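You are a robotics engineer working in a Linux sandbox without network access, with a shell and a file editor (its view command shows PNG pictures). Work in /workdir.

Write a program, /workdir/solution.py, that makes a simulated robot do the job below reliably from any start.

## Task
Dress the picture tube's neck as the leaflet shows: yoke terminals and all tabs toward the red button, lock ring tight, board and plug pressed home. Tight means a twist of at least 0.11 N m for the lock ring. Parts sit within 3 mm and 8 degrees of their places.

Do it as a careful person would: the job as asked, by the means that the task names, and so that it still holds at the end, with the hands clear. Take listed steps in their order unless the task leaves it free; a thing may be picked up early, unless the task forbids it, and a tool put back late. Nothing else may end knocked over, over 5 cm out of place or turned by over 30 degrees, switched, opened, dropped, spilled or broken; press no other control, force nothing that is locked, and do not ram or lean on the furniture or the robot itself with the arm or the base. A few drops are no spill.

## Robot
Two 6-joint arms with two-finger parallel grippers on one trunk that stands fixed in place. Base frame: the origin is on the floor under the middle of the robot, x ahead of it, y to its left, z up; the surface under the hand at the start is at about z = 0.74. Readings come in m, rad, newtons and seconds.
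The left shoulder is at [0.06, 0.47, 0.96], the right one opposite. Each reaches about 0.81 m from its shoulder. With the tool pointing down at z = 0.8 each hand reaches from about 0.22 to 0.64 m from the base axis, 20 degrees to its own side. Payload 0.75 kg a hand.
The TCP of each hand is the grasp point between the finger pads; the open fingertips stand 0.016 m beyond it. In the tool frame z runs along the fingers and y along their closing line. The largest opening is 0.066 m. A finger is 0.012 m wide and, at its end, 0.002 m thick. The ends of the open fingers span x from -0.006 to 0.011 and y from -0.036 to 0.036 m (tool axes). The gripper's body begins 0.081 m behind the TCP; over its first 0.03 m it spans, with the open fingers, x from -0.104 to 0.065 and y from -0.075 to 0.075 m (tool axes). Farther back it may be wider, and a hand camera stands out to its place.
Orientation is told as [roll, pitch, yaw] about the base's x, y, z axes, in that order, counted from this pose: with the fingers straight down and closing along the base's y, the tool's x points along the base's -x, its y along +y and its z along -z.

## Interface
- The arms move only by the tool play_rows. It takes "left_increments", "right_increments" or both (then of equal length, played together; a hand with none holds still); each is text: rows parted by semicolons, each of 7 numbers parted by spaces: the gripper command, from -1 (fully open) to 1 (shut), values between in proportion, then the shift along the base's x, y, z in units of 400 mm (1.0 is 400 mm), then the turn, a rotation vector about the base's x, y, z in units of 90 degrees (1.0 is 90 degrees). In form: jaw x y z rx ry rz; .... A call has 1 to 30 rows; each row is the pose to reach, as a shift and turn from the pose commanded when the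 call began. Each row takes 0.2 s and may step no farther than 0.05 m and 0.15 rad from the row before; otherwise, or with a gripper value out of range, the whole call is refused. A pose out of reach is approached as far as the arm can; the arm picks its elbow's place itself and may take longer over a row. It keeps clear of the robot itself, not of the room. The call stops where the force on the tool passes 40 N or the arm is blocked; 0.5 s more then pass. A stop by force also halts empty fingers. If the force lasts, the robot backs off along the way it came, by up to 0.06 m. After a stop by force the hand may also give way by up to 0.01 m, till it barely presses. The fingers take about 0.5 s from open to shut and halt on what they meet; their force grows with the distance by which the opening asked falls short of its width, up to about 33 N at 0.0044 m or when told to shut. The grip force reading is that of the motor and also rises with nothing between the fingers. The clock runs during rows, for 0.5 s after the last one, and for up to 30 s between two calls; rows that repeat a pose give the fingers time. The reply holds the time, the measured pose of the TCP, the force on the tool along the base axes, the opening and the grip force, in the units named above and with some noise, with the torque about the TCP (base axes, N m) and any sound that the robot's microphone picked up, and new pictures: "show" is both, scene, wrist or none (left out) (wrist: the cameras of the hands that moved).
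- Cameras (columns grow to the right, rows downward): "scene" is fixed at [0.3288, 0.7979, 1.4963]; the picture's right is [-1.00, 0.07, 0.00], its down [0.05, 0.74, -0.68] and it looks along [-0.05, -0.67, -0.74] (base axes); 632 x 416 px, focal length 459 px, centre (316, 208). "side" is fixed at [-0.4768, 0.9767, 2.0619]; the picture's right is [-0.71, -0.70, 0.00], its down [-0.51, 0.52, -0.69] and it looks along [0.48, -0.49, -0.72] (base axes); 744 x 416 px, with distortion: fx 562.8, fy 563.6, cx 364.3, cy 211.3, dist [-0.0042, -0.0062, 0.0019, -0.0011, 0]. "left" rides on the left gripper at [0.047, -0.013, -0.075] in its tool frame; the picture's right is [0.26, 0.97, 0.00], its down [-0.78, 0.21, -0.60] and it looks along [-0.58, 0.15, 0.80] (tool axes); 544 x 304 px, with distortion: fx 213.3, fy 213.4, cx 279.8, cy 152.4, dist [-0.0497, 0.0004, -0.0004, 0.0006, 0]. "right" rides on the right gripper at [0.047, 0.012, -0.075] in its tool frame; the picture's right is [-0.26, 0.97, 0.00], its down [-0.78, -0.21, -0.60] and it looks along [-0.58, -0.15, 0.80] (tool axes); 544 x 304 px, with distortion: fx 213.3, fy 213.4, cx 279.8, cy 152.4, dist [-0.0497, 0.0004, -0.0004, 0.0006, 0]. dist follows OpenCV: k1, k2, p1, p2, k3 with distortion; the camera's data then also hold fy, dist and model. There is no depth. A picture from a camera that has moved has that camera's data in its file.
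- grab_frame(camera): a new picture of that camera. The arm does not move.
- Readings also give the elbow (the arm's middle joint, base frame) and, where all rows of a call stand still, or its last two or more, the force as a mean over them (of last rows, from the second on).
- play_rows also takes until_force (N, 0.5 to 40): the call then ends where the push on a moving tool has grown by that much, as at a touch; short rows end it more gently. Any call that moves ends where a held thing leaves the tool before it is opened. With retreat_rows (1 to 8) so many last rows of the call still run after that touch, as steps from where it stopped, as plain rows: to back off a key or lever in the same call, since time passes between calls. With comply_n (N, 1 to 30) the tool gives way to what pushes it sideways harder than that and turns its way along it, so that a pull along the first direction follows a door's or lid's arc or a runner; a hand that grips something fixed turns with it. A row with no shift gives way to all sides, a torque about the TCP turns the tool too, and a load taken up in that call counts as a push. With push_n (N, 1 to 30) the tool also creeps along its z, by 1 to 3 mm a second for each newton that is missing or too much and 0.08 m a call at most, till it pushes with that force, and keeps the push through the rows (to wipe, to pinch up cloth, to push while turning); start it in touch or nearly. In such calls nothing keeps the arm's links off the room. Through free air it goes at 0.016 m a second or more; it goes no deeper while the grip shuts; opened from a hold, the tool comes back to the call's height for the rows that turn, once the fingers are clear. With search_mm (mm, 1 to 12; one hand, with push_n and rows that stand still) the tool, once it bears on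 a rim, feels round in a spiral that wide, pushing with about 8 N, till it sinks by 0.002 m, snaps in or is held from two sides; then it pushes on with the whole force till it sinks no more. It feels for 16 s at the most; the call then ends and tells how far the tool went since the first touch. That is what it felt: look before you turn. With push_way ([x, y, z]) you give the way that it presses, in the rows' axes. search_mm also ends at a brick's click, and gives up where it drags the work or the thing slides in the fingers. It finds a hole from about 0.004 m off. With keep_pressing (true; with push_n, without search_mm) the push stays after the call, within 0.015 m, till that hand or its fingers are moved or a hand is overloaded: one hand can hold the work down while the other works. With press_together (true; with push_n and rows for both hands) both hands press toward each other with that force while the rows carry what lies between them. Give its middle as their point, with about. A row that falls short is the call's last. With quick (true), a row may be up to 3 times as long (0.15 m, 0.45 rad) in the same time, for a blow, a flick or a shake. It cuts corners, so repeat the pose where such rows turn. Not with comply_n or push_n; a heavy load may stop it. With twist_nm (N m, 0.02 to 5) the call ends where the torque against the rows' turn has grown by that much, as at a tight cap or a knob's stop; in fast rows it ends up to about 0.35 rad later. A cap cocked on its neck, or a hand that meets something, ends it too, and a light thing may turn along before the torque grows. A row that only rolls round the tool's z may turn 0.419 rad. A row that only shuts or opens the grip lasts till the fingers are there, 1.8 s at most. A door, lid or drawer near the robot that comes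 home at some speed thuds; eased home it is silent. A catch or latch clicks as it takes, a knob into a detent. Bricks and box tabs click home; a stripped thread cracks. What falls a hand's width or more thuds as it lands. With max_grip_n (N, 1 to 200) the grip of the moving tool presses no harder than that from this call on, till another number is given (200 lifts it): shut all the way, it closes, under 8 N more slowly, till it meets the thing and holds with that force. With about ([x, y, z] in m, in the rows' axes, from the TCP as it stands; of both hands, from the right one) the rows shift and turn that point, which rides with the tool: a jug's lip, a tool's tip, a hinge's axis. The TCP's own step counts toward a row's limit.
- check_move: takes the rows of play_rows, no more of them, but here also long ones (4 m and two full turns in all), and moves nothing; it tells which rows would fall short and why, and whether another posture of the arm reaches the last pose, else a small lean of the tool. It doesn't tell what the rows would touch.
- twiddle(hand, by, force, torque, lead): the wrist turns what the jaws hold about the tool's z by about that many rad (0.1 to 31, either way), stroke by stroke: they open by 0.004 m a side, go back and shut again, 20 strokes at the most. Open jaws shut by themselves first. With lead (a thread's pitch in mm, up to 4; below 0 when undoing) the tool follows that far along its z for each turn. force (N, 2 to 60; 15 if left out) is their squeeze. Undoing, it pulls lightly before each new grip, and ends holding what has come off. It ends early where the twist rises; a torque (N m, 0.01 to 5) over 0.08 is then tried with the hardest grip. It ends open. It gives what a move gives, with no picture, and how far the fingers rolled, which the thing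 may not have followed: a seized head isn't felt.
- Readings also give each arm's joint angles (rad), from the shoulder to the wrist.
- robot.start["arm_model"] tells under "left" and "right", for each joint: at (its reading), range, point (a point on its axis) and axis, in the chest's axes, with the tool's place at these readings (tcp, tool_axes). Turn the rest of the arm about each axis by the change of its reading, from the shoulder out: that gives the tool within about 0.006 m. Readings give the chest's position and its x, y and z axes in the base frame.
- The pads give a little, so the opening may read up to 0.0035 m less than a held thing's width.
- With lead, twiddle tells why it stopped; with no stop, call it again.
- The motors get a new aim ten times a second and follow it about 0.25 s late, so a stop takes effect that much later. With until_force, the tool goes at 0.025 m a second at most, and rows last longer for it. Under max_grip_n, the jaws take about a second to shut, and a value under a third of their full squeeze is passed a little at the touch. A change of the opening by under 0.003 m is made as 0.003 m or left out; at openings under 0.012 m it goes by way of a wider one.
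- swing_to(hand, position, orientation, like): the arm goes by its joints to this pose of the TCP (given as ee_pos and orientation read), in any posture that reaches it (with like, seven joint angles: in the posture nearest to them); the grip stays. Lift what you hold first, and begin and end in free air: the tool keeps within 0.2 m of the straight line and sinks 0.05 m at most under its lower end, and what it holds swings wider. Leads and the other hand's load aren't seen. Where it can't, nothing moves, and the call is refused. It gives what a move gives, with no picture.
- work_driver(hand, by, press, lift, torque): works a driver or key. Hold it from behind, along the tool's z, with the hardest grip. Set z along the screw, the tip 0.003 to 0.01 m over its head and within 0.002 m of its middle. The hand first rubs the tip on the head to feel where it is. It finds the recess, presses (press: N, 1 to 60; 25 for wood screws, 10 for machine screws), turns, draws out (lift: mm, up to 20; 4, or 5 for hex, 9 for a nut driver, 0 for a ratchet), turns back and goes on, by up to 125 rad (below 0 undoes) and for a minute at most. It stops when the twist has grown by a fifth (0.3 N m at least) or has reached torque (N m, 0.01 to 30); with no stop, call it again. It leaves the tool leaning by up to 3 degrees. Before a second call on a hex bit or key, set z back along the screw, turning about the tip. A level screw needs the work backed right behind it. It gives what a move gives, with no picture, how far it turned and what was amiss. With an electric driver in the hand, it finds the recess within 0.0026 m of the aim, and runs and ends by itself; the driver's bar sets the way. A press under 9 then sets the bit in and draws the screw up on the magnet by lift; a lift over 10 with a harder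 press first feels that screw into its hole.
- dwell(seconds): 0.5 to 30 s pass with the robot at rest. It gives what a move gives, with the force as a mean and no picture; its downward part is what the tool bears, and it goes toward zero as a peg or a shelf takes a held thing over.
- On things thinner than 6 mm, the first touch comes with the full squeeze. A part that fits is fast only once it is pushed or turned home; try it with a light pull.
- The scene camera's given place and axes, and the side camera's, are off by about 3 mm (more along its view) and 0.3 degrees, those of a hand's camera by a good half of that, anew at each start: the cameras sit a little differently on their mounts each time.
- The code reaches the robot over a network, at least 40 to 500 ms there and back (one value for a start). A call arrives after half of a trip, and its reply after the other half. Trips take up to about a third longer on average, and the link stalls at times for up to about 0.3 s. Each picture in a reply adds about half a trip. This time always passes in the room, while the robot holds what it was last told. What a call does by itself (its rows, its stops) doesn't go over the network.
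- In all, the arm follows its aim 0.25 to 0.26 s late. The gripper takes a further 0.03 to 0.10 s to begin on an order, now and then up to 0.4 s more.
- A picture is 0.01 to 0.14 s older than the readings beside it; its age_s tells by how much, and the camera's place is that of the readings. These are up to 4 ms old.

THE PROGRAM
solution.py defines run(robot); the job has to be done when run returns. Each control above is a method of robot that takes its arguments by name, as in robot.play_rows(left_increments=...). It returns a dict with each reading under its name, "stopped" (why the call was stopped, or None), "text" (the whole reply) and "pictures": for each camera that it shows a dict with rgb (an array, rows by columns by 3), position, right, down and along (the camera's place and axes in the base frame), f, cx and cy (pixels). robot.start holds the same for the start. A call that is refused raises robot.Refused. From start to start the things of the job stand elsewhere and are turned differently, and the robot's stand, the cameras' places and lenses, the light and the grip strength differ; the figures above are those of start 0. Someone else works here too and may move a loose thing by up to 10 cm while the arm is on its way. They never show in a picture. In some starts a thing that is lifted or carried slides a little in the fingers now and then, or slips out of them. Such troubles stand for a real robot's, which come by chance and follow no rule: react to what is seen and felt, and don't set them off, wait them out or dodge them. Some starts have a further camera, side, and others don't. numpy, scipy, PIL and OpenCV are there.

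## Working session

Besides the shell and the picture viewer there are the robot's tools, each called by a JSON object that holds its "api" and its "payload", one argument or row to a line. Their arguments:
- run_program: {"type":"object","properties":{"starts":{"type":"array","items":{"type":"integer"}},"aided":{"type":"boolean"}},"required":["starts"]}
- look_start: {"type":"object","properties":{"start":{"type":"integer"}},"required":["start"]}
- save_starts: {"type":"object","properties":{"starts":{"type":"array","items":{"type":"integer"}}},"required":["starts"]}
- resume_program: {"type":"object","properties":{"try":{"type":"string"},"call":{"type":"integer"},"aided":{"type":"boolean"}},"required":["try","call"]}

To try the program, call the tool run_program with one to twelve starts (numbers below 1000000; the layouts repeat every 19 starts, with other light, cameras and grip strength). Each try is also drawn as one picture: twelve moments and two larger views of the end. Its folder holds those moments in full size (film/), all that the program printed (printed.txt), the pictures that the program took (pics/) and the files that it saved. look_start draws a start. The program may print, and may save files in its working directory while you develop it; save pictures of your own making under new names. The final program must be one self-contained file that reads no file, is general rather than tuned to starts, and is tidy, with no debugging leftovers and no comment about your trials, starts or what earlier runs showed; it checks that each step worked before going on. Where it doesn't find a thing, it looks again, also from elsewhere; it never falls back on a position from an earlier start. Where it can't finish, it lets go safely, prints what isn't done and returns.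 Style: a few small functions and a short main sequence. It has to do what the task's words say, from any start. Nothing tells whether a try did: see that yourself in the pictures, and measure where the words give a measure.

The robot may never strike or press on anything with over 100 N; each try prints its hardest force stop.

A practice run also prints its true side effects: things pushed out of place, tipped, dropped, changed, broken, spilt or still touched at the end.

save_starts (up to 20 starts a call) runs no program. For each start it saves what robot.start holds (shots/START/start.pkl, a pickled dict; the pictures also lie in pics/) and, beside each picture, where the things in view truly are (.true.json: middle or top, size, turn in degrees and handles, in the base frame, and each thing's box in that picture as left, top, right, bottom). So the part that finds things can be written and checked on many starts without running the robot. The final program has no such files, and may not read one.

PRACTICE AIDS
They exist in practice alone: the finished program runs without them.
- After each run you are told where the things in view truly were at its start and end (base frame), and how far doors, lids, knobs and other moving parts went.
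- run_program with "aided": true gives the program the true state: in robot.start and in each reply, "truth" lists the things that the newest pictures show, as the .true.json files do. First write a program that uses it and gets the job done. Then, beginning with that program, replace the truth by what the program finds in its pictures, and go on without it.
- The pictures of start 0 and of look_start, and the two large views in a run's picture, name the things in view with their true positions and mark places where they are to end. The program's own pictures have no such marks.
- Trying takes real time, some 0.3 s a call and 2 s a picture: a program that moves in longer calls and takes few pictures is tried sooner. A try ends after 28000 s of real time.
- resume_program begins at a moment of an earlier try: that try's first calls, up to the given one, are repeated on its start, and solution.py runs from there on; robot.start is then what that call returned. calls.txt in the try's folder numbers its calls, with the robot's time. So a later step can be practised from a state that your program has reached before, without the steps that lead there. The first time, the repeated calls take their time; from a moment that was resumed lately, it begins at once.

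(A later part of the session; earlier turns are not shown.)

```bash
cd /workdir; cat src/10_geom.py src/15_shapes.py
```

```text
import contextlib
import functools
import itertools
from dataclasses import dataclass, field, replace

import cv2
import numpy as np
from scipy import ndimage
from scipy.spatial import ConvexHull
from scipy.spatial.transform import Rotation

MM = 0.001
DEG = np.pi / 180
X, Y, Z = np.eye(3)
SKEW = np.array([np.cross(np.eye(3), axis).ravel() for axis in (X, Y, Z)])
inverse = np.linalg.inv


class Trouble(Exception):
    """A step did not work out."""


class Lost(Exception):
    """A thing is not to be found, so the job cannot go on."""


class BadGrip(Trouble):
    """The held part has to be laid down and taken anew."""


# ---------------------------------------------------------------- geometry
# Poses are 4 x 4 matrices. Most helpers also take whole stacks of their arguments.

def length(vector):
    return np.sqrt(np.square(vector).sum(-1))


def unit(vector):
    return vector / (length(vector)[..., None] + 1e-12)


def wrap(angle, period=2 * np.pi):
    return (angle + period / 2) % period - period / 2


def ramp(value, zero, one):
    return np.clip((value - zero) / (one - zero), 0, 1)


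def rot(vector):
    """Rotation matrix of a rotation vector."""
    vector = np.asarray(vector, float)
    angle = length(vector)[..., None, None] + 1e-12
    skew = (vector @ SKEW).reshape(*vector.shape, 3) / angle
    return np.eye(3) + np.sin(angle) * skew + (1 - np.cos(angle)) * skew @ skew


def turn(axis, angle):
    return rot(np.multiply.outer(angle, axis))


def frame(origin=(0, 0, 0), axes=np.eye(3)):
    pose = np.zeros(np.broadcast_shapes(np.shape(origin)[:-1], np.shape(axes)[:-2]) + (4, 4))
    pose[..., :3, :3], pose[..., :3, 3], pose[..., 3, 3] = axes, origin, 1
    return pose


def spot(pose):
    return pose[..., :3, 3]


def upright(origin, yaw=0.0):
    return frame(origin, turn(Z, yaw))


def apply(pose, points):
    return points @ np.swapaxes(pose[..., :3, :3], -1, -2) + spot(pose)[..., None, :]


def shifted(pose, shift):
    return frame(spot(pose) + shift, pose[..., :3, :3])


def nudge(change):
    """The pose given by six numbers: a shift and a rotation vector."""
    return frame(change[..., :3], rot(change[..., 3:6]))


def offset(a, b):
    """The six numbers that lead from pose a to pose b, in a's axes."""
    step = inverse(a) @ b
    turned = Rotation.from_matrix(step[..., :3, :3].reshape(-1, 3, 3)).as_rotvec()
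    return np.concatenate([spot(step), turned.reshape(spot(step).shape)], -1)


def gap(a, b):
    """Distance and angle between two poses."""
    step = offset(a, b)
    return length(step[..., :3]), length(step[..., 3:])


def heading(pose):
    return np.arctan2(pose[..., 1, 0], pose[..., 0, 0])


def angle_between(a, b):
    return np.arccos(np.clip((a * b).sum(-1), -1, 1))


def slant(pose):
    """Angle between a pose's z axis and the vertical."""
    return angle_between(pose[..., :3, 2], Z)


def hand_axes(yaw, lean=0.0):
    """Tool axes with the fingers down, then leant so that they point along the yaw."""
    return turn(Z, yaw) @ turn(Y, np.pi - lean)


def linearise(function, count):
    """Value and derivatives at zero of a function of count numbers."""
    values = function(np.eye(count + 1, count, -1) * 1e-5)
    return values[0], np.moveaxis(values[1:] - values[0], 0, -1) / 1e-5


# ---------------------------------------------------------------- shapes (sizes in millimetres)

class Pipe:
    """An upright cylinder, hollow if it has a bore. Edges are measured only where their rounding is given."""

    def __init__(self, colour, radius, bore, heights, rounding=None):
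        self.colour, self.rounding = colour, rounding
        self.radius, self.bore = radius * MM, bore * MM
        self.low, self.high = np.array(heights) * MM
        self.points = np.concatenate([self.circle(self.radius, z, 6 * MM)
                                      for z in np.linspace(self.low, self.high, 2 + int((self.high - self.low) / 0.015))])

    @staticmethod
    def circle(radius, z, spacing):
        angles = np.linspace(0, 2 * np.pi, int(2 * np.pi * radius / spacing) + 4, endpoint=False)
        return np.column_stack([radius * np.cos(angles), radius * np.sin(angles), np.full(len(angles), z)])

    @staticmethod
    def within(radius, origin, rays):
        a, b = np.square(rays[:, :2]).sum(1) + 1e-12, rays[:, :2] @ origin[:2]
        square = b * b - a * (origin[:2] @ origin[:2] - radius ** 2)
        root = np.where(square > 0, np.sqrt(abs(square)), -np.inf)
        return (-b - root) / a, (-b + root) / a

    def hit(self, origin, rays):
        """How far along each ray the solid begins."""
        ends = np.array([[self.low - origin[2]], [self.high - origin[2]]]) / (rays[:, 2] + 1e-12)
        enter, leave = self.within(self.radius, origin, rays)
        near, far = np.maximum(ends.min(0), enter), np.minimum(ends.max(0), leave)
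        if self.bore:
            enter, leave = self.within(self.bore, origin, rays)
            near = np.where((enter < near) & (near < leave), leave, near)
        return np.where((0 < near) & (near < far), near, np.inf)

    def distance(self, points):
        r = length(points[:, :2])
        across = np.maximum(r - self.radius, self.bore - r if self.bore else -1)
        along = np.maximum(self.low - points[:, 2], points[:, 2] - self.high)
        return np.where((across > 0) & (along > 0), np.hypot(across, along), np.maximum(across, along))

    def edges(self, eye, spacing):
        """Points on the rims and on the outline as seen from eye, each with the edge's direction."""
        for radius, z in itertools.product({self.radius, self.bore} - {0}, (self.low, self.high)):
            points = self.circle(radius, z, spacing)
            yield points, unit(np.cross(Z, points))
        if length(eye[:2]) > self.radius:
            heights = np.arange(self.low + spacing, self.high - spacing, spacing)
            for side in (-1, 1):
                angle = np.arctan2(eye[1], eye[0]) + side * np.arccos(self.radius / length(eye[:2]))
                yield turn(Z, angle)[:, 0] * self.radius + np.outer(heights, Z), np.tile(Z, (len(heights), 1))


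class Block:
    """A box, or a tapered one if its far end has other sides."""

    def __init__(self, colour, xs, ys, heights, rounding=None, far=None, spacing=12):
        self.colour, self.rounding = colour, rounding
        self.low, self.high = np.array(sorted(heights)) * MM
        ends = zip(((xs, ys), far or (xs, ys)), heights)
        self.corners = np.array([[[(x, y, z) for y in end[1]] for x in end[0]] for end, z in ends]) * MM
        self.planes = np.unique(ConvexHull(self.corners.reshape(-1, 3)).equations.round(9), axis=0)
        points = self.corners
        for axis in range(3):
            count = min(2 + int(length(np.diff(self.corners, axis=axis)).max() / MM / spacing), 12)
            points = np.linspace(points.take(0, axis), points.take(1, axis), count, axis=axis)
        points = points.reshape(-1, 3)
        self.points = points[self.distance(points) > -0.1 * MM]

    def hit(self, origin, rays):
        """How far along each ray the solid begins."""
        rate = self.planes[:, :3] @ rays.T + 1e-12
        crossing = -(self.planes @ np.append(origin, 1))[:, None] / rate
        near, far = np.where(rate < 0, crossing, 0).max(0), np.where(rate > 0, crossing, np.inf).min(0)
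        return np.where((0 < near) & (near < far), near, np.inf)

    def distance(self, points):
        return (self.planes[:, :3] @ points.T + self.planes[:, 3:]).max(0)

    def edges(self, eye, spacing):
        """Points on the edges, each with the edge's direction."""
        for axis in range(3):
            for a, b in zip(*(self.corners.take(end, axis).reshape(4, 3) for end in (0, 1))):
                points = np.linspace(a, b, 2 + int(length(b - a) / spacing))[1:-1]
                yield points, np.tile(unit(b - a), (len(points), 1))


class Shape:
    """Solids that belong together. The origin is under the middle; tabs and terminals point along x."""

    def __init__(self, *solids, period=2 * np.pi, level=None):
        self.solids, self.period = solids, period
        self.points = np.concatenate([solid.points for solid in solids])
        self.height = self.points[:, 2].max()
        self.level = self.height if level is None else level * MM
        self.size = length(self.points).max()
        self.radius = length(self.points[:, :2]).max()
        self.colours = sorted({solid.colour for solid in solids} - {"any", "shade"})

    def distance(self, pose, points):
        local = apply(inverse(pose), points)
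        return np.min([solid.distance(local) for solid in self.solids], axis=0)


def cast(rays, placed):
    """Depth and colour of what rays from the origin meet first among (shape, pose) pairs."""
    depth, colour = np.full(len(rays), np.inf), np.full(len(rays), "any", "U8")
    for shape, pose in placed:
        origin, local = spot(inverse(pose)), rays @ pose[:3, :3]
        for solid in shape.solids:
            hit = solid.hit(origin, local)
            nearer = hit < depth
            depth[nearer], colour[nearer] = hit[nearer], solid.colour
    return depth, colour


def bottom(shape, pose):
    """The height of a shape's lowest point."""
    return (pose[..., 2, :3] @ shape.points.T).min(-1) + pose[..., 2, 3]


def plus_minus(*halves):
    return [(-half, half) for half in halves]


def magnet(colour):
    return Shape(Pipe(colour, 23, 15.3, (0, 4), 1.6), Block(colour, (21, 33), (-5, 5), (0.5, 3.1), 1.2))


@functools.cache
def finger_pair(opening, margin):
    inner = opening / 2 - margin
    return Shape(*(Block("any", (-2 - margin, 8 + margin), (side * inner, side * (inner + 2 + 2 * margin)),
                         (16 + margin, -56), far=((-33 - margin, 34 + margin), (side * (inner + 5), side * (inner + 29))),
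                         spacing=7) for side in (-1, 1)))


def fingers(opening, margin=0):
    """The fingers in the tool frame."""
    return finger_pair(round(opening / MM), margin)


ROUND = 0.0
SHAPES = {
    "cushion": Shape(Pipe("black", 28, 19.3, (0, 6), 3), period=ROUND),
    "yoke": Shape(Pipe("cream", 15.1, 13, (38, 86), 4), Pipe("cream", 13.5, 11.6, (38, 86), 0),
                  Pipe("shade", 12, 0, (38, 72)), Pipe("cream", 23.1, 0, (33.5, 37.8), 1),
                  Block("cream", (22.2, 32.9), (-10.7, 10.7), (11.3, 29.8), 0.5), Pipe("copper", 29.1, 0, (0, 10), 1),
                  Pipe("copper", 25.5, 0, (0, 21)), Pipe("any", 21.5, 0, (21, 34)), level=45),
    "red ring": magnet("red"), "blue ring": magnet("blue"), "yellow ring": magnet("yellow"),
    "spacer": Shape(Pipe("grey", 21.2, 15.5, (0, 3), 1.4), period=ROUND),
    "lock ring": Shape(Pipe("white", 21, 15.2, (10.5, 12), 1.4), Pipe("any", 21, 15.2, (0, 10.5)), period=ROUND),
    "board": Shape(Block("green", *plus_minus(23, 23), (13, 14.8), 0.5),
                   Block("dark", *plus_minus(6, 10), (14.8, 24.7), 1.5),
                   Block("pale", *plus_minus(8, 10), (0.1, 13)), Block("any", *plus_minus(5, 7), (0, 1)), period=np.pi, level=15),
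    "plug": Shape(Block("orange", *plus_minus(6, 10), (0, 16), 1.2),
                  *(Block("brass", (-1.2, 1.2), (y - 1.2, y + 1.2), (-7.5, 0), 1.2) for y in (-5, 5)),
                  period=np.pi, level=8),
    "holder": Shape(Block("wood", *plus_minus(11, 15), (0, 10), 1), period=np.pi),
    "tube": Shape(Block("wood", *plus_minus(76, 92), (2, 8), 4), Block("felt", *plus_minus(71, 87), (0, 9)),
                  Block("slate", *plus_minus(52, 68), (8, 28), far=plus_minus(65, 82)),
                  Block("slate", *plus_minus(65, 82), (28, 68), far=plus_minus(28, 28)),
                  Block("red", (40, 53), (-7, 7), (50, 59)),
                  Pipe("glass", 30, 0, (68.5, 69.7), 0), Pipe("glass", 15, 0, (69.7, 80)),
                  Pipe("glass", 11.5, 0, (69.7, 174), 5), Block("dark", *plus_minus(4.9, 7.1), (174, 185), 2), level=10),
}
# In the shadow of the hand the lock ring's top is no lighter than its sides.
HELD_SHAPES = {**SHAPES, "lock ring": Shape(Pipe("pale", 21.3, 15.3, (0, 12), 1.4), period=ROUND)}
SOLDER_PADS = np.array([(x, y, 14.8) for x, y in
                        ((-18, 14.5), (20, 8), (-13, 9.5), (-17, -8.5), (-14.5, 17.5), (21, -10.5))]) * MM
REST = Shape(Block("any", *plus_minus(29, 6.5), (-8, 0)))
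PLATFORM = Shape(Block("any", (-300, 192), (-800, 800), (700, 833), spacing=999))
# Placed like the tube: the leaflet, the shelves on the left, and the neighbour's things on the right.
SURROUNDINGS = Shape(Block("any", (128, 335), (-215, 215), (0, 270), far=((320, 335), (-215, 215)), spacing=999),
                     Block("any", (60, 600), (600, 1000), (0, 900), spacing=999),
                     Block("any", (-200, 400), (-1000, -590), (0, 110), spacing=999),
                     Block("any", (190, 400), (-900, -420), (0, 270), spacing=999))
JOB_BOARD = Shape(Block("any", (-200, 330), (-360, 360), (-20, 0), spacing=999))
HAND = Shape(Block("any", (-26, 26), (-79, 79), (-96, -74)), Block("any", (37, 58), (-22, 22), (-88, -66)),
             Block("any", (-42, 24), (-36, 36), (-135, -82)), Block("any", (-116, -42), (-36, 36), (-138, -94)),
             Pipe("any", 44, 0, (-230, -135)))
```

```bash
cd /workdir; cat src/20_arm.py
```

```text
# ---------------------------------------------------------------- the arms

JOINTS = [0, 1, 3, 4, 5, 6]
OPEN = 0.066
FINGERTIP = np.array([3, 0, 16]) * MM
# Spread of the reading errors: joint zeros, sag of three joints, base shift, camera mount.
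ERROR_SPREAD = np.array([12, 15, 15, 40, 50, 40, 8, 6, 3, 12, 12, 12, 1.5, 1.5, 1.5, 3, 3, 3]) * MM
# Torque (N m) on each joint from the upper arm, the forearm and the hand when they stick out level.
GRAVITY = np.array([[0, 6.9, 0, 0, 0, 0], [0, 4.1, 4.1, 0, 0, 0], [0, 0.8, 0.8, 0, 0.8, 0]])
COMPLIANCE = 0.0027  # rad for each N m
FRICTION = np.array([4, 2, 2, 2.3, 2.5, 6.5]) * MM
NEGLIGIBLE = np.array([0.8, 0.8, 1, 1.5, 1.5, 4]) * MM


def camera_pose(picture):
    axes = np.column_stack([picture["right"], picture["down"], picture["along"]])
    return frame(picture["position"], Rotation.from_matrix(axes).as_matrix())


class Kinematics:
    """Where one arm is at given joint readings, allowing for the errors of those readings."""

    def __init__(self, start, name):
        model = start["arm_model"][name]
        points = np.array(model["point"])[JOINTS]
        upper = points[2] - points[1]
        self.name, self.side = name, np.sign(model["axis"][0][2])
        self.shoulder = points[1] + start["chest position"]
        self.upper, self.fore, self.hand = length(np.array([upper, points[4] - points[2], model["tcp"] - points[4]]))
        self.crank = np.arctan2(upper @ turn(Z, self.side * model["at"][0])[:, 0], upper[2]) - model["at"][1]
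        self.limits = np.array(model["range"])[JOINTS].T
        self.errors = np.zeros(len(ERROR_SPREAD))
        tool = self.forward(np.array(start[name + "_joint angles"])[JOINTS])
        self.mount = inverse(tool) @ camera_pose(start["pictures"][name])

    def links(self, q):
        """Elbow, wrist and tool axes at joint angles q."""
        q = np.moveaxis(q, -1, 0)
        swivel = turn(Z, self.side * q[0])
        elbow = self.shoulder + self.upper * (swivel @ turn(Y, q[1] + self.crank))[..., 2]
        forearm = swivel @ turn(Y, q[1] + q[2])
        axes = forearm @ turn(Z, self.side * q[3]) @ turn(Y, q[4]) @ turn(Z, self.side * q[5])
        return elbow, elbow + self.fore * forearm[..., 2], axes

    def forward(self, q):
        _, wrist, axes = self.links(q)
        return frame(wrist + self.hand * axes[..., 2], axes)

    def backward(self, pose, roll):
        """Joint angles for a tool pose, with the elbow up and the forearm's roll nearest to the given one."""
        w = np.moveaxis(spot(pose) - self.hand * pose[..., :3, 2] - self.shoulder, -1, 0)
        cosine = (np.square(w).sum(0) - self.upper ** 2 - self.fore ** 2) / (2 * self.upper * self.fore)
        bend, bearing = np.arccos(np.clip(cosine, -1, 1)), np.arctan2(w[1], w[0])
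        rise = np.arctan2(np.hypot(w[0], w[1]), w[2]) - np.arctan2(self.fore * np.sin(bend), self.upper + self.fore * cosine)
        m = turn(Y, -rise - bend) @ turn(Z, -bearing) @ pose[..., :3, :3]
        flip = np.where(np.cos(self.side * np.arctan2(m[..., 1, 2], m[..., 0, 2]) - roll) < 0, -1, 1)
        return np.stack([self.side * bearing, rise - self.crank, bend + self.crank,
                         self.side * np.arctan2(flip * m[..., 1, 2], flip * m[..., 0, 2]),
                         flip * np.arccos(np.clip(m[..., 2, 2], -1, 1)),
                         self.side * np.arctan2(flip * m[..., 2, 1], -flip * m[..., 2, 0])], -1)

    def levers(self, q):
        """How far the upper arm, the forearm and the hand stick out, as shares of their lengths."""
        return np.sin(q @ np.array([[0, 0, 0], [1, 1, 1], [0, 1, 1], [0, 0, 0], [0, 0, 1], [0, 0, 0]]) + self.crank * X)

    def offsets(self, q, errors):
        return errors[..., :6] + (errors[..., 6:9] * self.levers(q)) @ np.eye(6)[[1, 2, 4]]

    def tool_at(self, q, errors=None):
        """Where the tool truly is when the joints read q."""
        errors = self.errors if errors is None else errors
        return shifted(self.forward(q + self.offsets(q, errors)), errors[..., 9:12])

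    def camera_at(self, q, errors=None):
        errors = self.errors if errors is None else errors
        return self.tool_at(q, errors) @ self.mount @ nudge(errors[..., 12:])

    def joints_for(self, pose, roll=0.0):
        """The readings at which the tool is truly at the pose."""
        q = self.backward(shifted(pose, -self.errors[9:12]), roll)
        return q - self.offsets(q - self.errors[:6], self.errors)

    def room(self, q):
        """How far (rad) joint angles are from their limits and from a stretched or folded elbow."""
        limits = np.minimum(q - self.limits[0], self.limits[1] - q).min(-1)
        return np.minimum(limits, np.minimum((q[..., 2] - self.crank - 0.16) / 2, 2.85 - q[..., 2]))


class Arm(Kinematics):
    """One arm in motion. It aims past its goal by the sag and the friction of its joints, and learns both."""

    def __init__(self, robot, name):
        super().__init__(robot.start, name)
        self.robot, self.jaw, self.snapped = robot, -1.0, False
        self.read(robot.start)
        self.aim, self.looks, self.tints = self.q, [], []
        self.lag, self.friction = np.zeros(6), FRICTION.copy()
        self.held, self.grip = None, frame()

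    @property
    def pose(self):
        return self.tool_at(self.q)

    @property
    def eye(self):
        """The camera's pose in the tool frame."""
        return self.mount @ nudge(self.errors[12:])

    def read(self, reply):
        self.reply = reply
        self.q = np.array(reply[self.name + "_joint angles"])[JOINTS]
        self.width = reply[self.name + "_gripper_width"]
        self.snapped |= any(word in (reply.get("heard") or "") for word in ("snap", "click"))
        return not reply["stopped"]

    def aims(self, q, way):
        """What to command so that joints which move this way (1, -1, or 0 at rest) come to q."""
        load = self.levers(q) @ GRAVITY
        return q + self.lag - COMPLIANCE * load + way * (self.friction + COMPLIANCE / 2 * abs(load))

    def pressing(self, q, newtons):
        """What to command so that the fingertips at q press straight down on what is under them."""
        levers = -linearise(lambda step: spot(self.forward(q + step) @ frame(FINGERTIP * Z))[:, 2], 6)[1]
        return self.aims(q, np.clip(levers / 0.05, -1, 1)) + COMPLIANCE * newtons * levers

    def play(self, aims, **options):
        distance, angle = gap(*self.forward(np.array([self.aim, aims[0]])))
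        lead_in = np.linspace(self.aim, aims[0], 2 + int(max(distance / 0.045, angle / 0.145)))
        start, poses = self.forward(self.aim), self.forward(np.array([*lead_in[1:-1], *aims]))
        turns = Rotation.from_matrix(poses[:, :3, :3] @ start[:3, :3].T).as_rotvec()
        rows = np.column_stack([np.full(len(poses), self.jaw), (spot(poses) - spot(start)) / 0.4, turns / (np.pi / 2)])
        text = ";".join(" ".join(f"{value:.6f}" for value in row) for row in rows)
        try:
            done = self.read(self.robot.play_rows(**{self.name + "_increments": text}, **options))
        except self.robot.Refused as refusal:
            raise Trouble(f"a move of the {self.name} arm was refused: {refusal}") from None
        self.aim = aims[-1] if done else self.aims(self.q, 0)
        return done

    def swing(self, q):
        """Go by the joints, through free air. Where that is refused, as with a load and much roll, go row by row."""
        aim = self.aims(q, np.sign(q - self.q) * (abs(q - self.q) > 0.02))
        pose = self.forward(aim)
        angles = Rotation.from_matrix(pose[:3, :3] @ hand_axes(0).T).as_euler("xyz")
        try:
            reply = self.robot.swing_to(hand=self.name, position=spot(pose).tolist(), orientation=angles.tolist(),
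                                        like=np.insert(aim, 2, 0).tolist())
        except self.robot.Refused:
            path = np.linspace(self.q, q, 3 + int(abs(q - self.q).sum() / 0.07))[1:]
            return all(self.follow(part) for part in np.array_split(path, 1 + len(path) // 26))
        self.aim = aim
        return self.read(reply)

    def near(self, goal):
        """The joint readings for a pose close by."""
        return self.q + wrap(self.joints_for(goal, self.q[3]) - self.q)

    def line(self, goal, step):
        """Joint readings along the straight way to a pose."""
        change = offset(self.pose, goal)
        count = min(int(max(length(change[:3]) / step, length(change[3:]) / 0.05)) + 1, 26)
        path = self.joints_for(self.pose @ nudge(np.linspace(change / count, change, count)), self.q[3])
        path += np.round((self.q - path[0]) / (2 * np.pi)) * 2 * np.pi
        if self.room(path).min() < -0.04 or abs(np.diff(path, axis=0, prepend=[self.q])).max() > 0.5:
            raise Trouble(f"the {self.name} arm cannot go straight on from here")
        return path

    def go(self, goal, step=10 * MM, **options):
        """Go straight to a pose."""
        return self.follow(self.line(goal, step), **options)

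    def follow(self, path, free=True, **options):
        """Go by way of these joint readings. In free air the joints are then eased, so that they do not creep on."""
        last, way, aims = self.q, np.zeros(6), []
        for q in path:
            moved = abs(q - last) > NEGLIGIBLE
            way, last = np.where(moved, np.sign(q - last), way), np.where(moved, q, last)
            aims.append(self.aims(last, way))
        if not self.play(aims + aims[-1:] * 2 + [self.aims(last, 0)] * free, **options):
            return False
        if free:
            short = np.clip(last - self.q, -12 * MM, 12 * MM) * abs(way)
            self.lag += 0.5 * short
            self.friction = np.clip(self.friction + 0.15 * short * way, FRICTION - 2 * MM, FRICTION + 5 * MM)
        return True

    def settle(self, goal, within=0.7 * MM):
        """Go to a pose and correct till the readings agree with it, but do not push against what is in the way."""
        learnt, stalls = (self.lag.copy(), self.friction), 0
        for attempt in range(8):
            before, (distance, angle) = self.pose, gap(self.pose, goal)
            if max(distance, angle * 0.06) < within * (1 + attempt / 8):
                return
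            stalls += 2 * (not self.go(goal)) + (distance > 2.5 * MM and gap(before, self.pose)[0] < 0.25 * distance)
            if stalls > 1:
                self.lag, self.friction = learnt
                self.ease()
                break
        if gap(self.pose, goal)[0] > within + 3.5 * MM:
            raise Trouble(f"the {self.name} arm does not get to its place")

    def ease(self):
        """Stop pushing on whatever the hand touches."""
        self.play([self.aims(self.q, 0)] * 2)

    def circling(self, count, radius):
        """Changes of the wrist joints that take the fingers round in small circles, row by row."""
        rows, changes = np.arange(count), np.zeros((count, 6))
        size = radius / self.hand * np.minimum(np.minimum(rows + 1, count - 1 - rows) / 2, 1)
        changes[:, 3] = size * np.sin(rows * np.pi / 3) / np.sin(self.q[4])
        changes[:, 4] = size * np.cos(rows * np.pi / 3)
        return changes

    def wiggle(self, goal, radius):
        """Creep straight to a pose while the wrist goes round in small circles, so that a tight fit finds its way in."""
        for path in np.split(np.linspace(self.q, self.near(goal), 48), 2):
            self.follow(path + self.circling(len(path), radius))

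    def roll(self, angle):
        """Turn the last joint to this angle."""
        path = np.linspace(self.q, np.append(self.q[:5], angle), 2 + int(abs(angle - self.q[5]) / 0.13))[1:]
        for part in np.array_split(path, 1 + len(path) // 23):
            self.follow(part)

    def open_to(self, opening, newtons=200):
        self.jaw = float(np.clip(1 - 2 * opening / OPEN, -1, 1))
        self.play([self.aim] * 3, max_grip_n=newtons)

    def refine(self, given):
        """Sharpen the joint readings with a camera pose, which is free of their steps but has a bias of its own."""
        def tools(bias):
            true = frame(spot(cameras) + bias[:, None, :3], rot(bias[:, None, 3:6]) @ cameras[:, :3, :3])
            return true @ inverse(self.mount @ nudge(bias[:, None, 6:]))

        self.looks.append((self.forward(self.q), given))
        read, cameras = np.array(self.looks).swapaxes(0, 1)
        errors, slopes = linearise(lambda bias: offset(read, tools(bias)) * [5, 5, 5, 1, 1, 1], 12)
        bias = -np.linalg.lstsq(np.vstack([slopes.reshape(-1, 12), 0.7 * np.eye(6, 12)]),
                                np.append(errors, np.zeros(6)), rcond=None)[0]
        self.q = self.q + wrap(self.backward(tools(bias[None])[0, -1], self.q[3]) - self.q)
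        self.mount = self.mount @ nudge(bias[6:])

    def look(self):
        """A new picture from the hand's camera, with the fingers marked as hiding what is behind them."""
        picture = self.robot.grab_frame(camera=self.name)["pictures"][self.name]
        self.refine(camera_pose(picture))
        view = View(picture, self)
        view.hide(fingers(self.width, 2), inverse(self.eye))
        return view
```

```bash
cd /workdir; cat src/30_vision.py src/40_map.py
```

```text
# ---------------------------------------------------------------- seeing

# Colours are told by the logarithms of red / green, of green / blue and of the brightness.
# Hues: angle, its spread, least strength. Greys: least and most brightness, least red / green, most strength.
HUES = {"red": (8, 20, 0.6), "orange": (54, 14, 0.8), "yellow": (84, 13, 0.8), "green": (135, 20, 0.3),
        "blue": (-132, 25, 0.42), "wood": (66, 20, 0.4), "brass": (70, 20, 0.33), "copper": (38, 20, 0.3),
        "felt": (115, 30, 0.25)}
GREYS = {"black": (0, 4.25, -0.1, 0.15), "dark": (0, 4.0, -1, 0.3), "slate": (3.4, 4.45, -0.09, 0.15),
         "grey": (3.9, 5.15, -0.09, 0.15), "glass": (4.35, 6, -0.13, 0.17), "cream": (4.4, 6, -0.07, 0.26),
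         "white": (4.4, 6, -0.1, 0.2), "pale": (4, 6, -0.09, 0.17), "shade": (0, 4.15, -1, 0.45)}
ALIKE = ["grey", "glass", "cream", "white", "pale"]  # an edge between two of these need not show
MAT_COLOUR = np.array([96, 102, 98])
EDGE_NOISE = 0.6


def tones(rgb):
    red, green, blue = np.moveaxis(np.log(rgb + 6), -1, 0)
    return red - green - 0.12, green - blue - 0.12, (red + green + blue) / 3


def likeness(rgb, colour):
    """How well colours match a named one, from 0 to 1."""
    a, b, light = tones(rgb)
    if colour in HUES:
        hue, spread, least = HUES[colour]
        off = abs(wrap(np.arctan2(b, a) - hue * DEG)) / DEG
        return ramp(off, spread * 1.4, spread * 0.7) * ramp(np.hypot(a, b), least * 0.75, least * 1.15)
    if colour in GREYS:
        low, high, warm, most = GREYS[colour]
        bright = ramp(light, 4.3, 5.25) if colour == "white" else ramp(np.minimum(light - low, high - light), -0.15, 0.15)
        return bright * ramp(a, warm - 0.035, warm + 0.035) * ramp(np.hypot(a, b), most + 0.05, most - 0.05)
    return 0 * light


def balanced(rgb, samples):
    """A picture scaled so that the job board has its usual colour. samples: the board's pixels in this camera so far."""
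    pixels = rgb[::9, ::9].reshape(-1, 3)
    a, b, light = tones(pixels)
    samples.append(pixels[(abs(a + 0.21) < 0.11) & (abs(b + 0.11) < 0.12) & (abs(light - 4.65) < 0.45)])
    pixels = np.concatenate(samples[:12])
    return rgb * (MAT_COLOUR / np.median(pixels, 0)).astype(np.float32) if len(pixels) > 50 else rgb


class View:
    """A picture with its lens. Points and poses given to it are in the camera's frame."""

    def __init__(self, picture, arm=None):
        self.arm, self.q = arm, arm and arm.q
        self.pose = arm.camera_at(self.q) if arm else camera_pose(picture)
        self.focal = np.array([picture["f"], picture.get("fy", picture["f"])])
        self.centre = np.array([picture["cx"], picture["cy"]])
        self.lens = picture.get("dist", np.zeros(5))
        rgb = balanced(cv2.GaussianBlur(picture["rgb"].astype(np.float32), (0, 0), 0.7), arm.tints if arm else [])
        self.image = np.dstack([rgb, np.ones(rgb.shape[:2], np.float32)])

    def hide(self, shape, pose):
        """Mark the part of the picture that a shape covers as unseen."""
        rows, columns = self.image.shape[:2]
        flat = (np.stack(np.meshgrid(np.arange(1, columns, 3), np.arange(1, rows, 3)), -1) - self.centre) / self.focal
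        straight = flat
        for _ in range(3):
            straight = flat / (1 + self.lens[0] * np.square(straight).sum(-1, keepdims=True))
        rays = np.dstack([straight, np.ones(flat.shape[:2])])
        free = np.isinf(cast(rays.reshape(-1, 3), [(shape, pose)])[0]).reshape(flat.shape[:2])
        self.image[..., 3] *= cv2.resize(free.astype(np.float32), (columns, rows))

    def project(self, points):
        flat = points[..., :2] / np.maximum(points[..., 2:], MM)
        k1, k2, p1, p2, k3 = self.lens
        r = np.minimum(np.square(flat).sum(-1, keepdims=True), 4)
        scale = 1 + r * (k1 + r * (k2 + r * k3)) + 2 * (flat @ [p2, p1])[..., None]
        return (flat * scale + r * [p2, p1]) * self.focal + self.centre

    def sample(self, pixels):
        """Colours at a grid of pixels, and whether they are seen."""
        values = cv2.remap(self.image, np.clip(pixels, -9, 9999).astype(np.float32), None, cv2.INTER_LINEAR)
        return values[..., :3], values[..., 3] > 0.9


def match(view, shape, guesses, plane, reach):
    """Slide each guess over a plane, up to reach either way: its best score by colours, and its pose there."""
    points = apply(guesses[::3], shape.points).reshape(-1, 3)
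    shadow = points * (spot(plane) @ plane[:3, 2] / (points @ plane[:3, 2]))[:, None]
    half = min(abs(apply(inverse(plane), shadow)).max(), 1.6 * shape.size) + 6 * MM
    cells = 18 if reach > half / 2 else 30
    step, rim, side = half / cells, int(reach / half * cells) + 1, 2 * cells + 1
    ticks = np.arange(-cells - rim, cells + rim + 1) * step
    grid = np.stack(np.meshgrid(ticks, ticks, indexing="ij"), -1) @ plane[:3, :2].T + spot(plane)
    rgb, seen = view.sample(view.project(grid))
    likes = {colour: likeness(rgb, colour) * seen for colour in shape.colours}
    if max(like.sum() for like in likes.values()) < 0.03 * side ** 2:
        return np.zeros(len(guesses)), guesses
    rays = grid[rim:-rim, rim:-rim].reshape(-1, 3)
    colours = np.array([cast(rays, [(shape, guess)])[1] for guess in guesses]).reshape(-1, side, side)
    scores, weights = 0.0, 1e-6
    for colour, like in likes.items():
        inside = colours == colour
        around = ndimage.maximum_filter(inside, (1, *[1 + 2 * (cells // 9)] * 2)) & ~inside
        within, beside = np.split(mean_under(like, seen, np.concatenate([inside, around])), 2, axis=1)
        weight = np.sqrt(inside.sum((1, 2)))
        scores, weights = scores + weight * (within - beside), weights + weight.mean()
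    places = np.column_stack(np.divmod(scores.argmax(0), 2 * rim + 1))
    return scores.max(0) / weights, shifted(guesses, (places - rim) * step @ plane[:3, :2].T)


def mean_under(values, seen, masks):
    """Mean of the seen values under each mask, for every place of the mask."""
    masks = masks.astype(np.float32)
    total, count = (np.array([cv2.matchTemplate(image.astype(np.float32), mask, cv2.TM_CCORR).ravel() for mask in masks]).T
                    for image in (values, seen))
    return total / np.maximum(count, 0.7 * masks.sum((1, 2)) + 1e-6)


def expected_edges(view, shape, pose, others):
    """Points of a shape where the colour should change. With each: whether it is on a lower rim, whether on a
    round solid, its pixel, the edge's normal there, and the colours before and after."""
    eye = spot(inverse(pose))
    rows = []
    for solid in (solid for solid in shape.solids if solid.rounding is not None):
        for points, along in solid.edges(eye, max(2.5 * length(eye - shape.level * Z) / view.focal[0], MM)):
            across = unit(np.cross(points - eye, along))
            square = np.where(along[:, 2] > 0.5, abs(across).sum(1) if isinstance(solid, Block) else 1,
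                              abs(across[:, 2]) + length(across[:, :2]))
            rows.append(np.column_stack([points, along, across, solid.rounding * MM * (square - 1),
                                         points[:, 2] < solid.low + 1e-6, np.full(len(points), isinstance(solid, Pipe))]))
    points, along, across, cut, lower, circular = np.hsplit(np.concatenate(rows), [3, 6, 9, 10, 11])
    reach = length(points - eye)
    (deep_a, a), (deep_b, b) = (cast(apply(pose, points + sign * across * reach[:, None] / view.focal[0]),
                                     [(shape, pose), *others]) for sign in (-0.4, 0.4))
    points = points + across * cut * np.clip(30 * (np.minimum(deep_a, 2) - np.minimum(deep_b, 2)), -1, 1)[:, None]
    pixels, ahead, aside = (view.project(apply(pose, points + 0.1 * MM * way)) for way in (0, along, across))
    normals = unit(ahead - pixels)[:, ::-1] * [-1, 1]
    normals *= np.sign(((aside - pixels) * normals).sum(1))[:, None]
    keep = (a != b) & (np.maximum(deep_a, deep_b) > 1 - MM / reach)
    keep &= view.sample(pixels[:, None] + normals[:, None] * np.array([[-3], [3]]))[1].all(1)
    return [values[keep] for values in (points, lower, circular, pixels, normals, a, b)]


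def find_edges(view, pixels, normals, before, after, width):
    """How far along each normal the one colour turns into the other, and whether it does."""
    ticks = np.arange(-width - 3, width + 3.1, 0.5)
    rgb, seen = view.sample(pixels[:, None] + normals[:, None] * ticks[:, None])
    profile = np.zeros(seen.shape)
    for colour in {*before, *after}:
        profile += likeness(rgb, colour) * (1.0 * (before == colour) - (after == colour))[:, None]
    total, middle = np.cumsum(profile, 1), np.arange(6, len(ticks) - 6)
    first, second = (total[:, middle - 1] - total[:, middle - 6]) / 5, (total[:, middle + 5] - total[:, middle]) / 5
    contrast = length(np.log(rgb[:, middle - 3] + 6) - np.log(rgb[:, middle + 3] + 6))
    grey = np.isin([before, after], ["grey", "pale"]).any(0)[:, None] * np.maximum(first, -second)
    steps = first - second + 0.3 * (1 + grey) * ramp(contrast, 0.1, 0.7) - 0.15 * abs(ticks[middle]) / width
    steps *= seen[:, middle - 4] & seen[:, middle + 4]
    rough = ticks[middle[steps.argmax(1)]]
    fine = rough
    for _ in range(2):
        rgb = view.sample(pixels[:, None] + normals[:, None] * (fine[:, None] + np.arange(-2.5, 2.6, 0.5))[..., None])[0]
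        change = rgb[:, :1] - rgb[:, -1:]
        share = np.clip(((rgb - rgb[:, -1:]) * change).sum(2) / (np.square(change).sum(2) + 1e-6), 0, 1)
        fine = fine - 2.5 + (share[:, 1:] + share[:, :-1]).sum(1) / 4
    return fine, (steps.max(1) > 0.35) & (abs(fine - rough) < 1.8) & (length(change[:, 0]) > 9)


@dataclass
class Sighting:
    """A pose in a camera's frame. For a nudge of it, base + slope @ nudge is the misfit to the picture."""
    arm: "Arm"
    q: np.ndarray
    pose: np.ndarray
    base: np.ndarray
    slope: np.ndarray
    count: int  # edge points that the picture bears out
    share: float  # the same as a share of those that should show

    def misfit(self, view, pose):
        """The misfit for a pose in the base frame."""
        return self.base + offset(view.pose @ self.pose, pose) @ self.slope.T


def fit(view, shape, guess, spread, pivot, others=(), widths=(5, 3, 2)):
    """Fit a shape's edges to the picture. spread: how far off the guess may be, in the pivot's frame on the shape."""
    state, spread = np.zeros(8), np.append(spread, [0.3, 0.6])

    def placed(change):
        return guess @ pivot @ nudge(change) @ inverse(pivot)

    def misfit(poses, extras):
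        """Edges look a little swollen, and dark lower rims a little high: two extra unknowns."""
        local = np.where(circular, points @ turn(Z, heading(inverse(pose) @ poses)), points)
        model = view.project(apply(poses, local + lower * MM * Z * (0.5 + extras[:, 1, None, None])))
        return ((model - pixels) * normals).sum(-1) + extras[:, :1] * outward

    for width in widths:
        pose = placed(state)
        points, lower, circular, pixels, normals, before, after = expected_edges(view, shape, pose, others)
        if len(points) < 12:
            return None
        shift, found = find_edges(view, pixels, normals, before, after, width)
        if found.sum() < 10:
            return None
        due = (found | ~(np.isin(before, ALIKE) & np.isin(after, ALIKE))).sum()
        outward = (1.0 * np.isin(before, shape.colours) - np.isin(after, shape.colours))[found]
        pixels = pixels + normals * shift[:, None]
        points, lower, circular, pixels, normals = (v[found] for v in (points, lower, circular, pixels, normals))
        for scale in (width / 2, width / 3, width / 5):
            errors, slopes = linearise(lambda step: misfit(placed(state + step), (state + step)[:, 6:]), 8)
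            weights = 1 / np.hypot(1, errors / scale) / EDGE_NOISE
            state -= np.linalg.lstsq(np.vstack([slopes * weights[:, None], np.diag(1 / spread)]),
                                     np.append(errors * weights, state / spread), rcond=None)[0]
    best = placed(state)
    errors, slopes = linearise(lambda step: misfit(best @ nudge(step[:, 2:]), state[6:] + step[:, :2]), 8)
    prior = np.column_stack([np.eye(2, 8), state[6:]]) / spread[6:, None]
    root = np.linalg.qr(np.vstack([np.column_stack([slopes, errors]) * weights[:, None], prior]), "r")[2:8, 2:]
    count = (abs(errors) < 0.9).sum()
    return Sighting(view.arm, view.q, best, *blurred(root, best, points.mean(0), 0.008 if circular.any() else 0.025),
                    count, count / due)


def blurred(root, pose, middle, scale):
    """Base and slope of a fit, weakened by what the camera's pose and the shape's scale round its middle may be off."""
    ray = middle - spot(inverse(pose))
    doubt = np.diag([(0.15 * MM + 0.001 * length(ray)) ** 2] * 3 + [(0.8 * DEG) ** 2] * 3)
    doubt[:3, :3] += np.outer(ray, ray) * scale ** 2
    slope = np.hstack([root[:, :3], root[:, 3:6] + root[:, :3] @ (middle @ SKEW).reshape(3, 3)])
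    root = np.linalg.solve(np.linalg.cholesky(np.eye(6) + slope @ doubt @ slope.T), root)
    return root[:, 6], root[:, :6]


def pads_seen(view, pose):
    """How much lighter than its surroundings the board is where its solder pads would be. They tell its ends apart."""
    points = SOLDER_PADS[:, None] + 3 * MM * np.array([0 * X, X, Y, -X, -Y])
    rgb, seen = view.sample(view.project(apply(inverse(view.pose) @ pose, points)))
    return np.mean(tones(rgb)[2] @ [1, -0.25, -0.25, -0.25, -0.25] * seen.all(1))


def share_seen(view, shape, pose, others):
    """How much of a shape, posed in the base frame, is near enough, in the picture and not behind other things."""
    points = apply(inverse(view.pose) @ pose, shape.points[::1 + len(shape.points) // 60])
    if view.arm and length(points).min() > 0.38:
        return 0.0
    return np.mean(view.sample(view.project(points)[None])[1][0] & (cast(points, others)[0] > 0.97))

# ---------------------------------------------------------------- where things are

MAT = 0.748
LEVELS = MAT + np.array([0, 8, -8]) * MM  # the job board, the rests on it, the table beside it
FLAT = np.array([60 * MM, 60 * MM, 0.2 * MM, 0.2 * DEG, 0.2 * DEG, 1.0])
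LOOSE = np.array([60 * MM, 60 * MM, 8 * MM, 15 * DEG, 15 * DEG, 1.0])


def lying(name):
    """How a thing lies on a spot at the origin."""
    return frame((-8 * MM, 0, 6 * MM), turn(Y, np.pi / 2)) if name == "plug" else frame()


@functools.cache
def attitudes(name):
    """Rotations that cover all the ways in which a thing could lie. Rings look the same upside down."""
    shape, step = SHAPES[name], 22.5 * DEG
    return np.array([turn(Z, toward) @ turn(Y, tip) @ turn(Z, spin)
                     for tip in np.arange(5 if shape.height < 13 * MM else 9) * step
                     for toward in np.linspace(0, 2 * np.pi, 1 + int(15.5 * np.sin(tip) + 0.01), endpoint=False)
                     for spin in np.arange(0, max(shape.period, step) - 1e-6, step)])


@dataclass(eq=False)
class Mark:
    """A thing at rest, seen in one picture or more. spread: how far it may be from the expected pose."""
    name: str
    pose: np.ndarray
    expected: np.ndarray
    spread: np.ndarray
    sightings: list = field(default_factory=list)
    votes: np.ndarray = 0.0  # how well the pictures so far agree with each way that it might be turned
    examined: bool = False  # whether close pictures have settled how it lies
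    home: bool = False  # whether it has been screwed or pressed home

    @property
    def shape(self):
        return SHAPES[self.name]

    @property
    def middle(self):
        return spot(self.pose @ frame(self.shape.level * Z))

    def note(self, sighting):
        """Keep a sighting in place of any from the same spot, and only so many in all."""
        kept = [s for s in self.sightings if s.arm is not sighting.arm or abs(s.q - sighting.q).max() > 0.04]
        self.sightings = kept[:8] + kept[8:][-8:] + [sighting]

    def reset(self, pose):
        """Start afresh at another pose."""
        self.pose, self.expected, self.sightings = pose, pose, []

    def seen_in(self, view):
        return any(sighting.q is view.q for sighting in self.sightings)

    def lay_flat(self):
        """Take the thing to lie flat from now on, if it nearly does on one of the known levels."""
        foot = self.pose @ inverse(lying(self.name))
        level = LEVELS[abs(LEVELS - foot[2, 3]).argmin()]
        if abs(level - foot[2, 3]) < 3.5 * MM and slant(foot) < 6 * DEG:
            self.expected, self.spread = upright([*foot[:2, 3], level], heading(foot)) @ lying(self.name), FLAT


def level_offset(mark, pose):
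    """Like offset, but in level axes whichever way the thing lies."""
    level = frame(spot(mark.expected))
    return offset(level, pose @ inverse(mark.expected) @ level)


def sighting_misfits(arm, pairs):
    """Misfits of (mark, sighting) pairs, and their slopes along the arm's errors and the marks' nudges."""
    marks, seen, base, slope, q = map(np.array, zip(*[(mark.pose, s.pose, s.base, s.slope, s.q) for mark, s in pairs]))

    def misfit(steps):
        cameras = arm.camera_at(q, arm.errors + steps[:, None, 6:])
        return base + (slope @ offset(cameras @ seen, marks @ nudge(steps[:, None]))[..., None])[..., 0]

    return linearise(misfit, 6 + len(arm.errors))


def adjust(arms, marks, rounds=2):
    """Find the poses of the marks and the arms' reading errors that explain all sightings best."""
    count = len(ERROR_SPREAD)
    slots = {mark: 2 * count + 6 * i + np.arange(6) for i, mark in enumerate(marks)}
    for _ in range(rounds):
        matrix, pull = np.zeros((2 * count + 6 * len(marks),) * 2), np.zeros(2 * count + 6 * len(marks))

        def add(columns, errors, slopes, weight=1.0):
            matrix[np.ix_(columns, columns)] += weight * slopes.T @ slopes
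            pull[columns] += weight * slopes.T @ errors

        for mark in marks:
            add(slots[mark], *linearise(lambda step: level_offset(mark, mark.pose @ nudge(step)) / mark.spread, 6))
        for i, arm in enumerate(arms):
            own = i * count + np.arange(count)
            add(own, arm.errors / ERROR_SPREAD, np.diag(1 / ERROR_SPREAD))
            pairs = [(mark, s) for mark in marks for s in mark.sightings if s.arm is arm]
            for (mark, _), errors, slopes in zip(pairs, *sighting_misfits(arm, pairs)) if pairs else ():
                add(np.append(slots[mark], own), errors, slopes, 1 / np.sqrt(1 + errors @ errors / 8))
        step = -np.linalg.solve(matrix, pull)
        for i, arm in enumerate(arms):
            arm.errors = arm.errors + step[i * count:(i + 1) * count]
        for mark in marks:
            mark.pose = mark.pose @ nudge(step[slots[mark]] * [1, 1, 1, 1, 1, mark.shape.period != ROUND])
```

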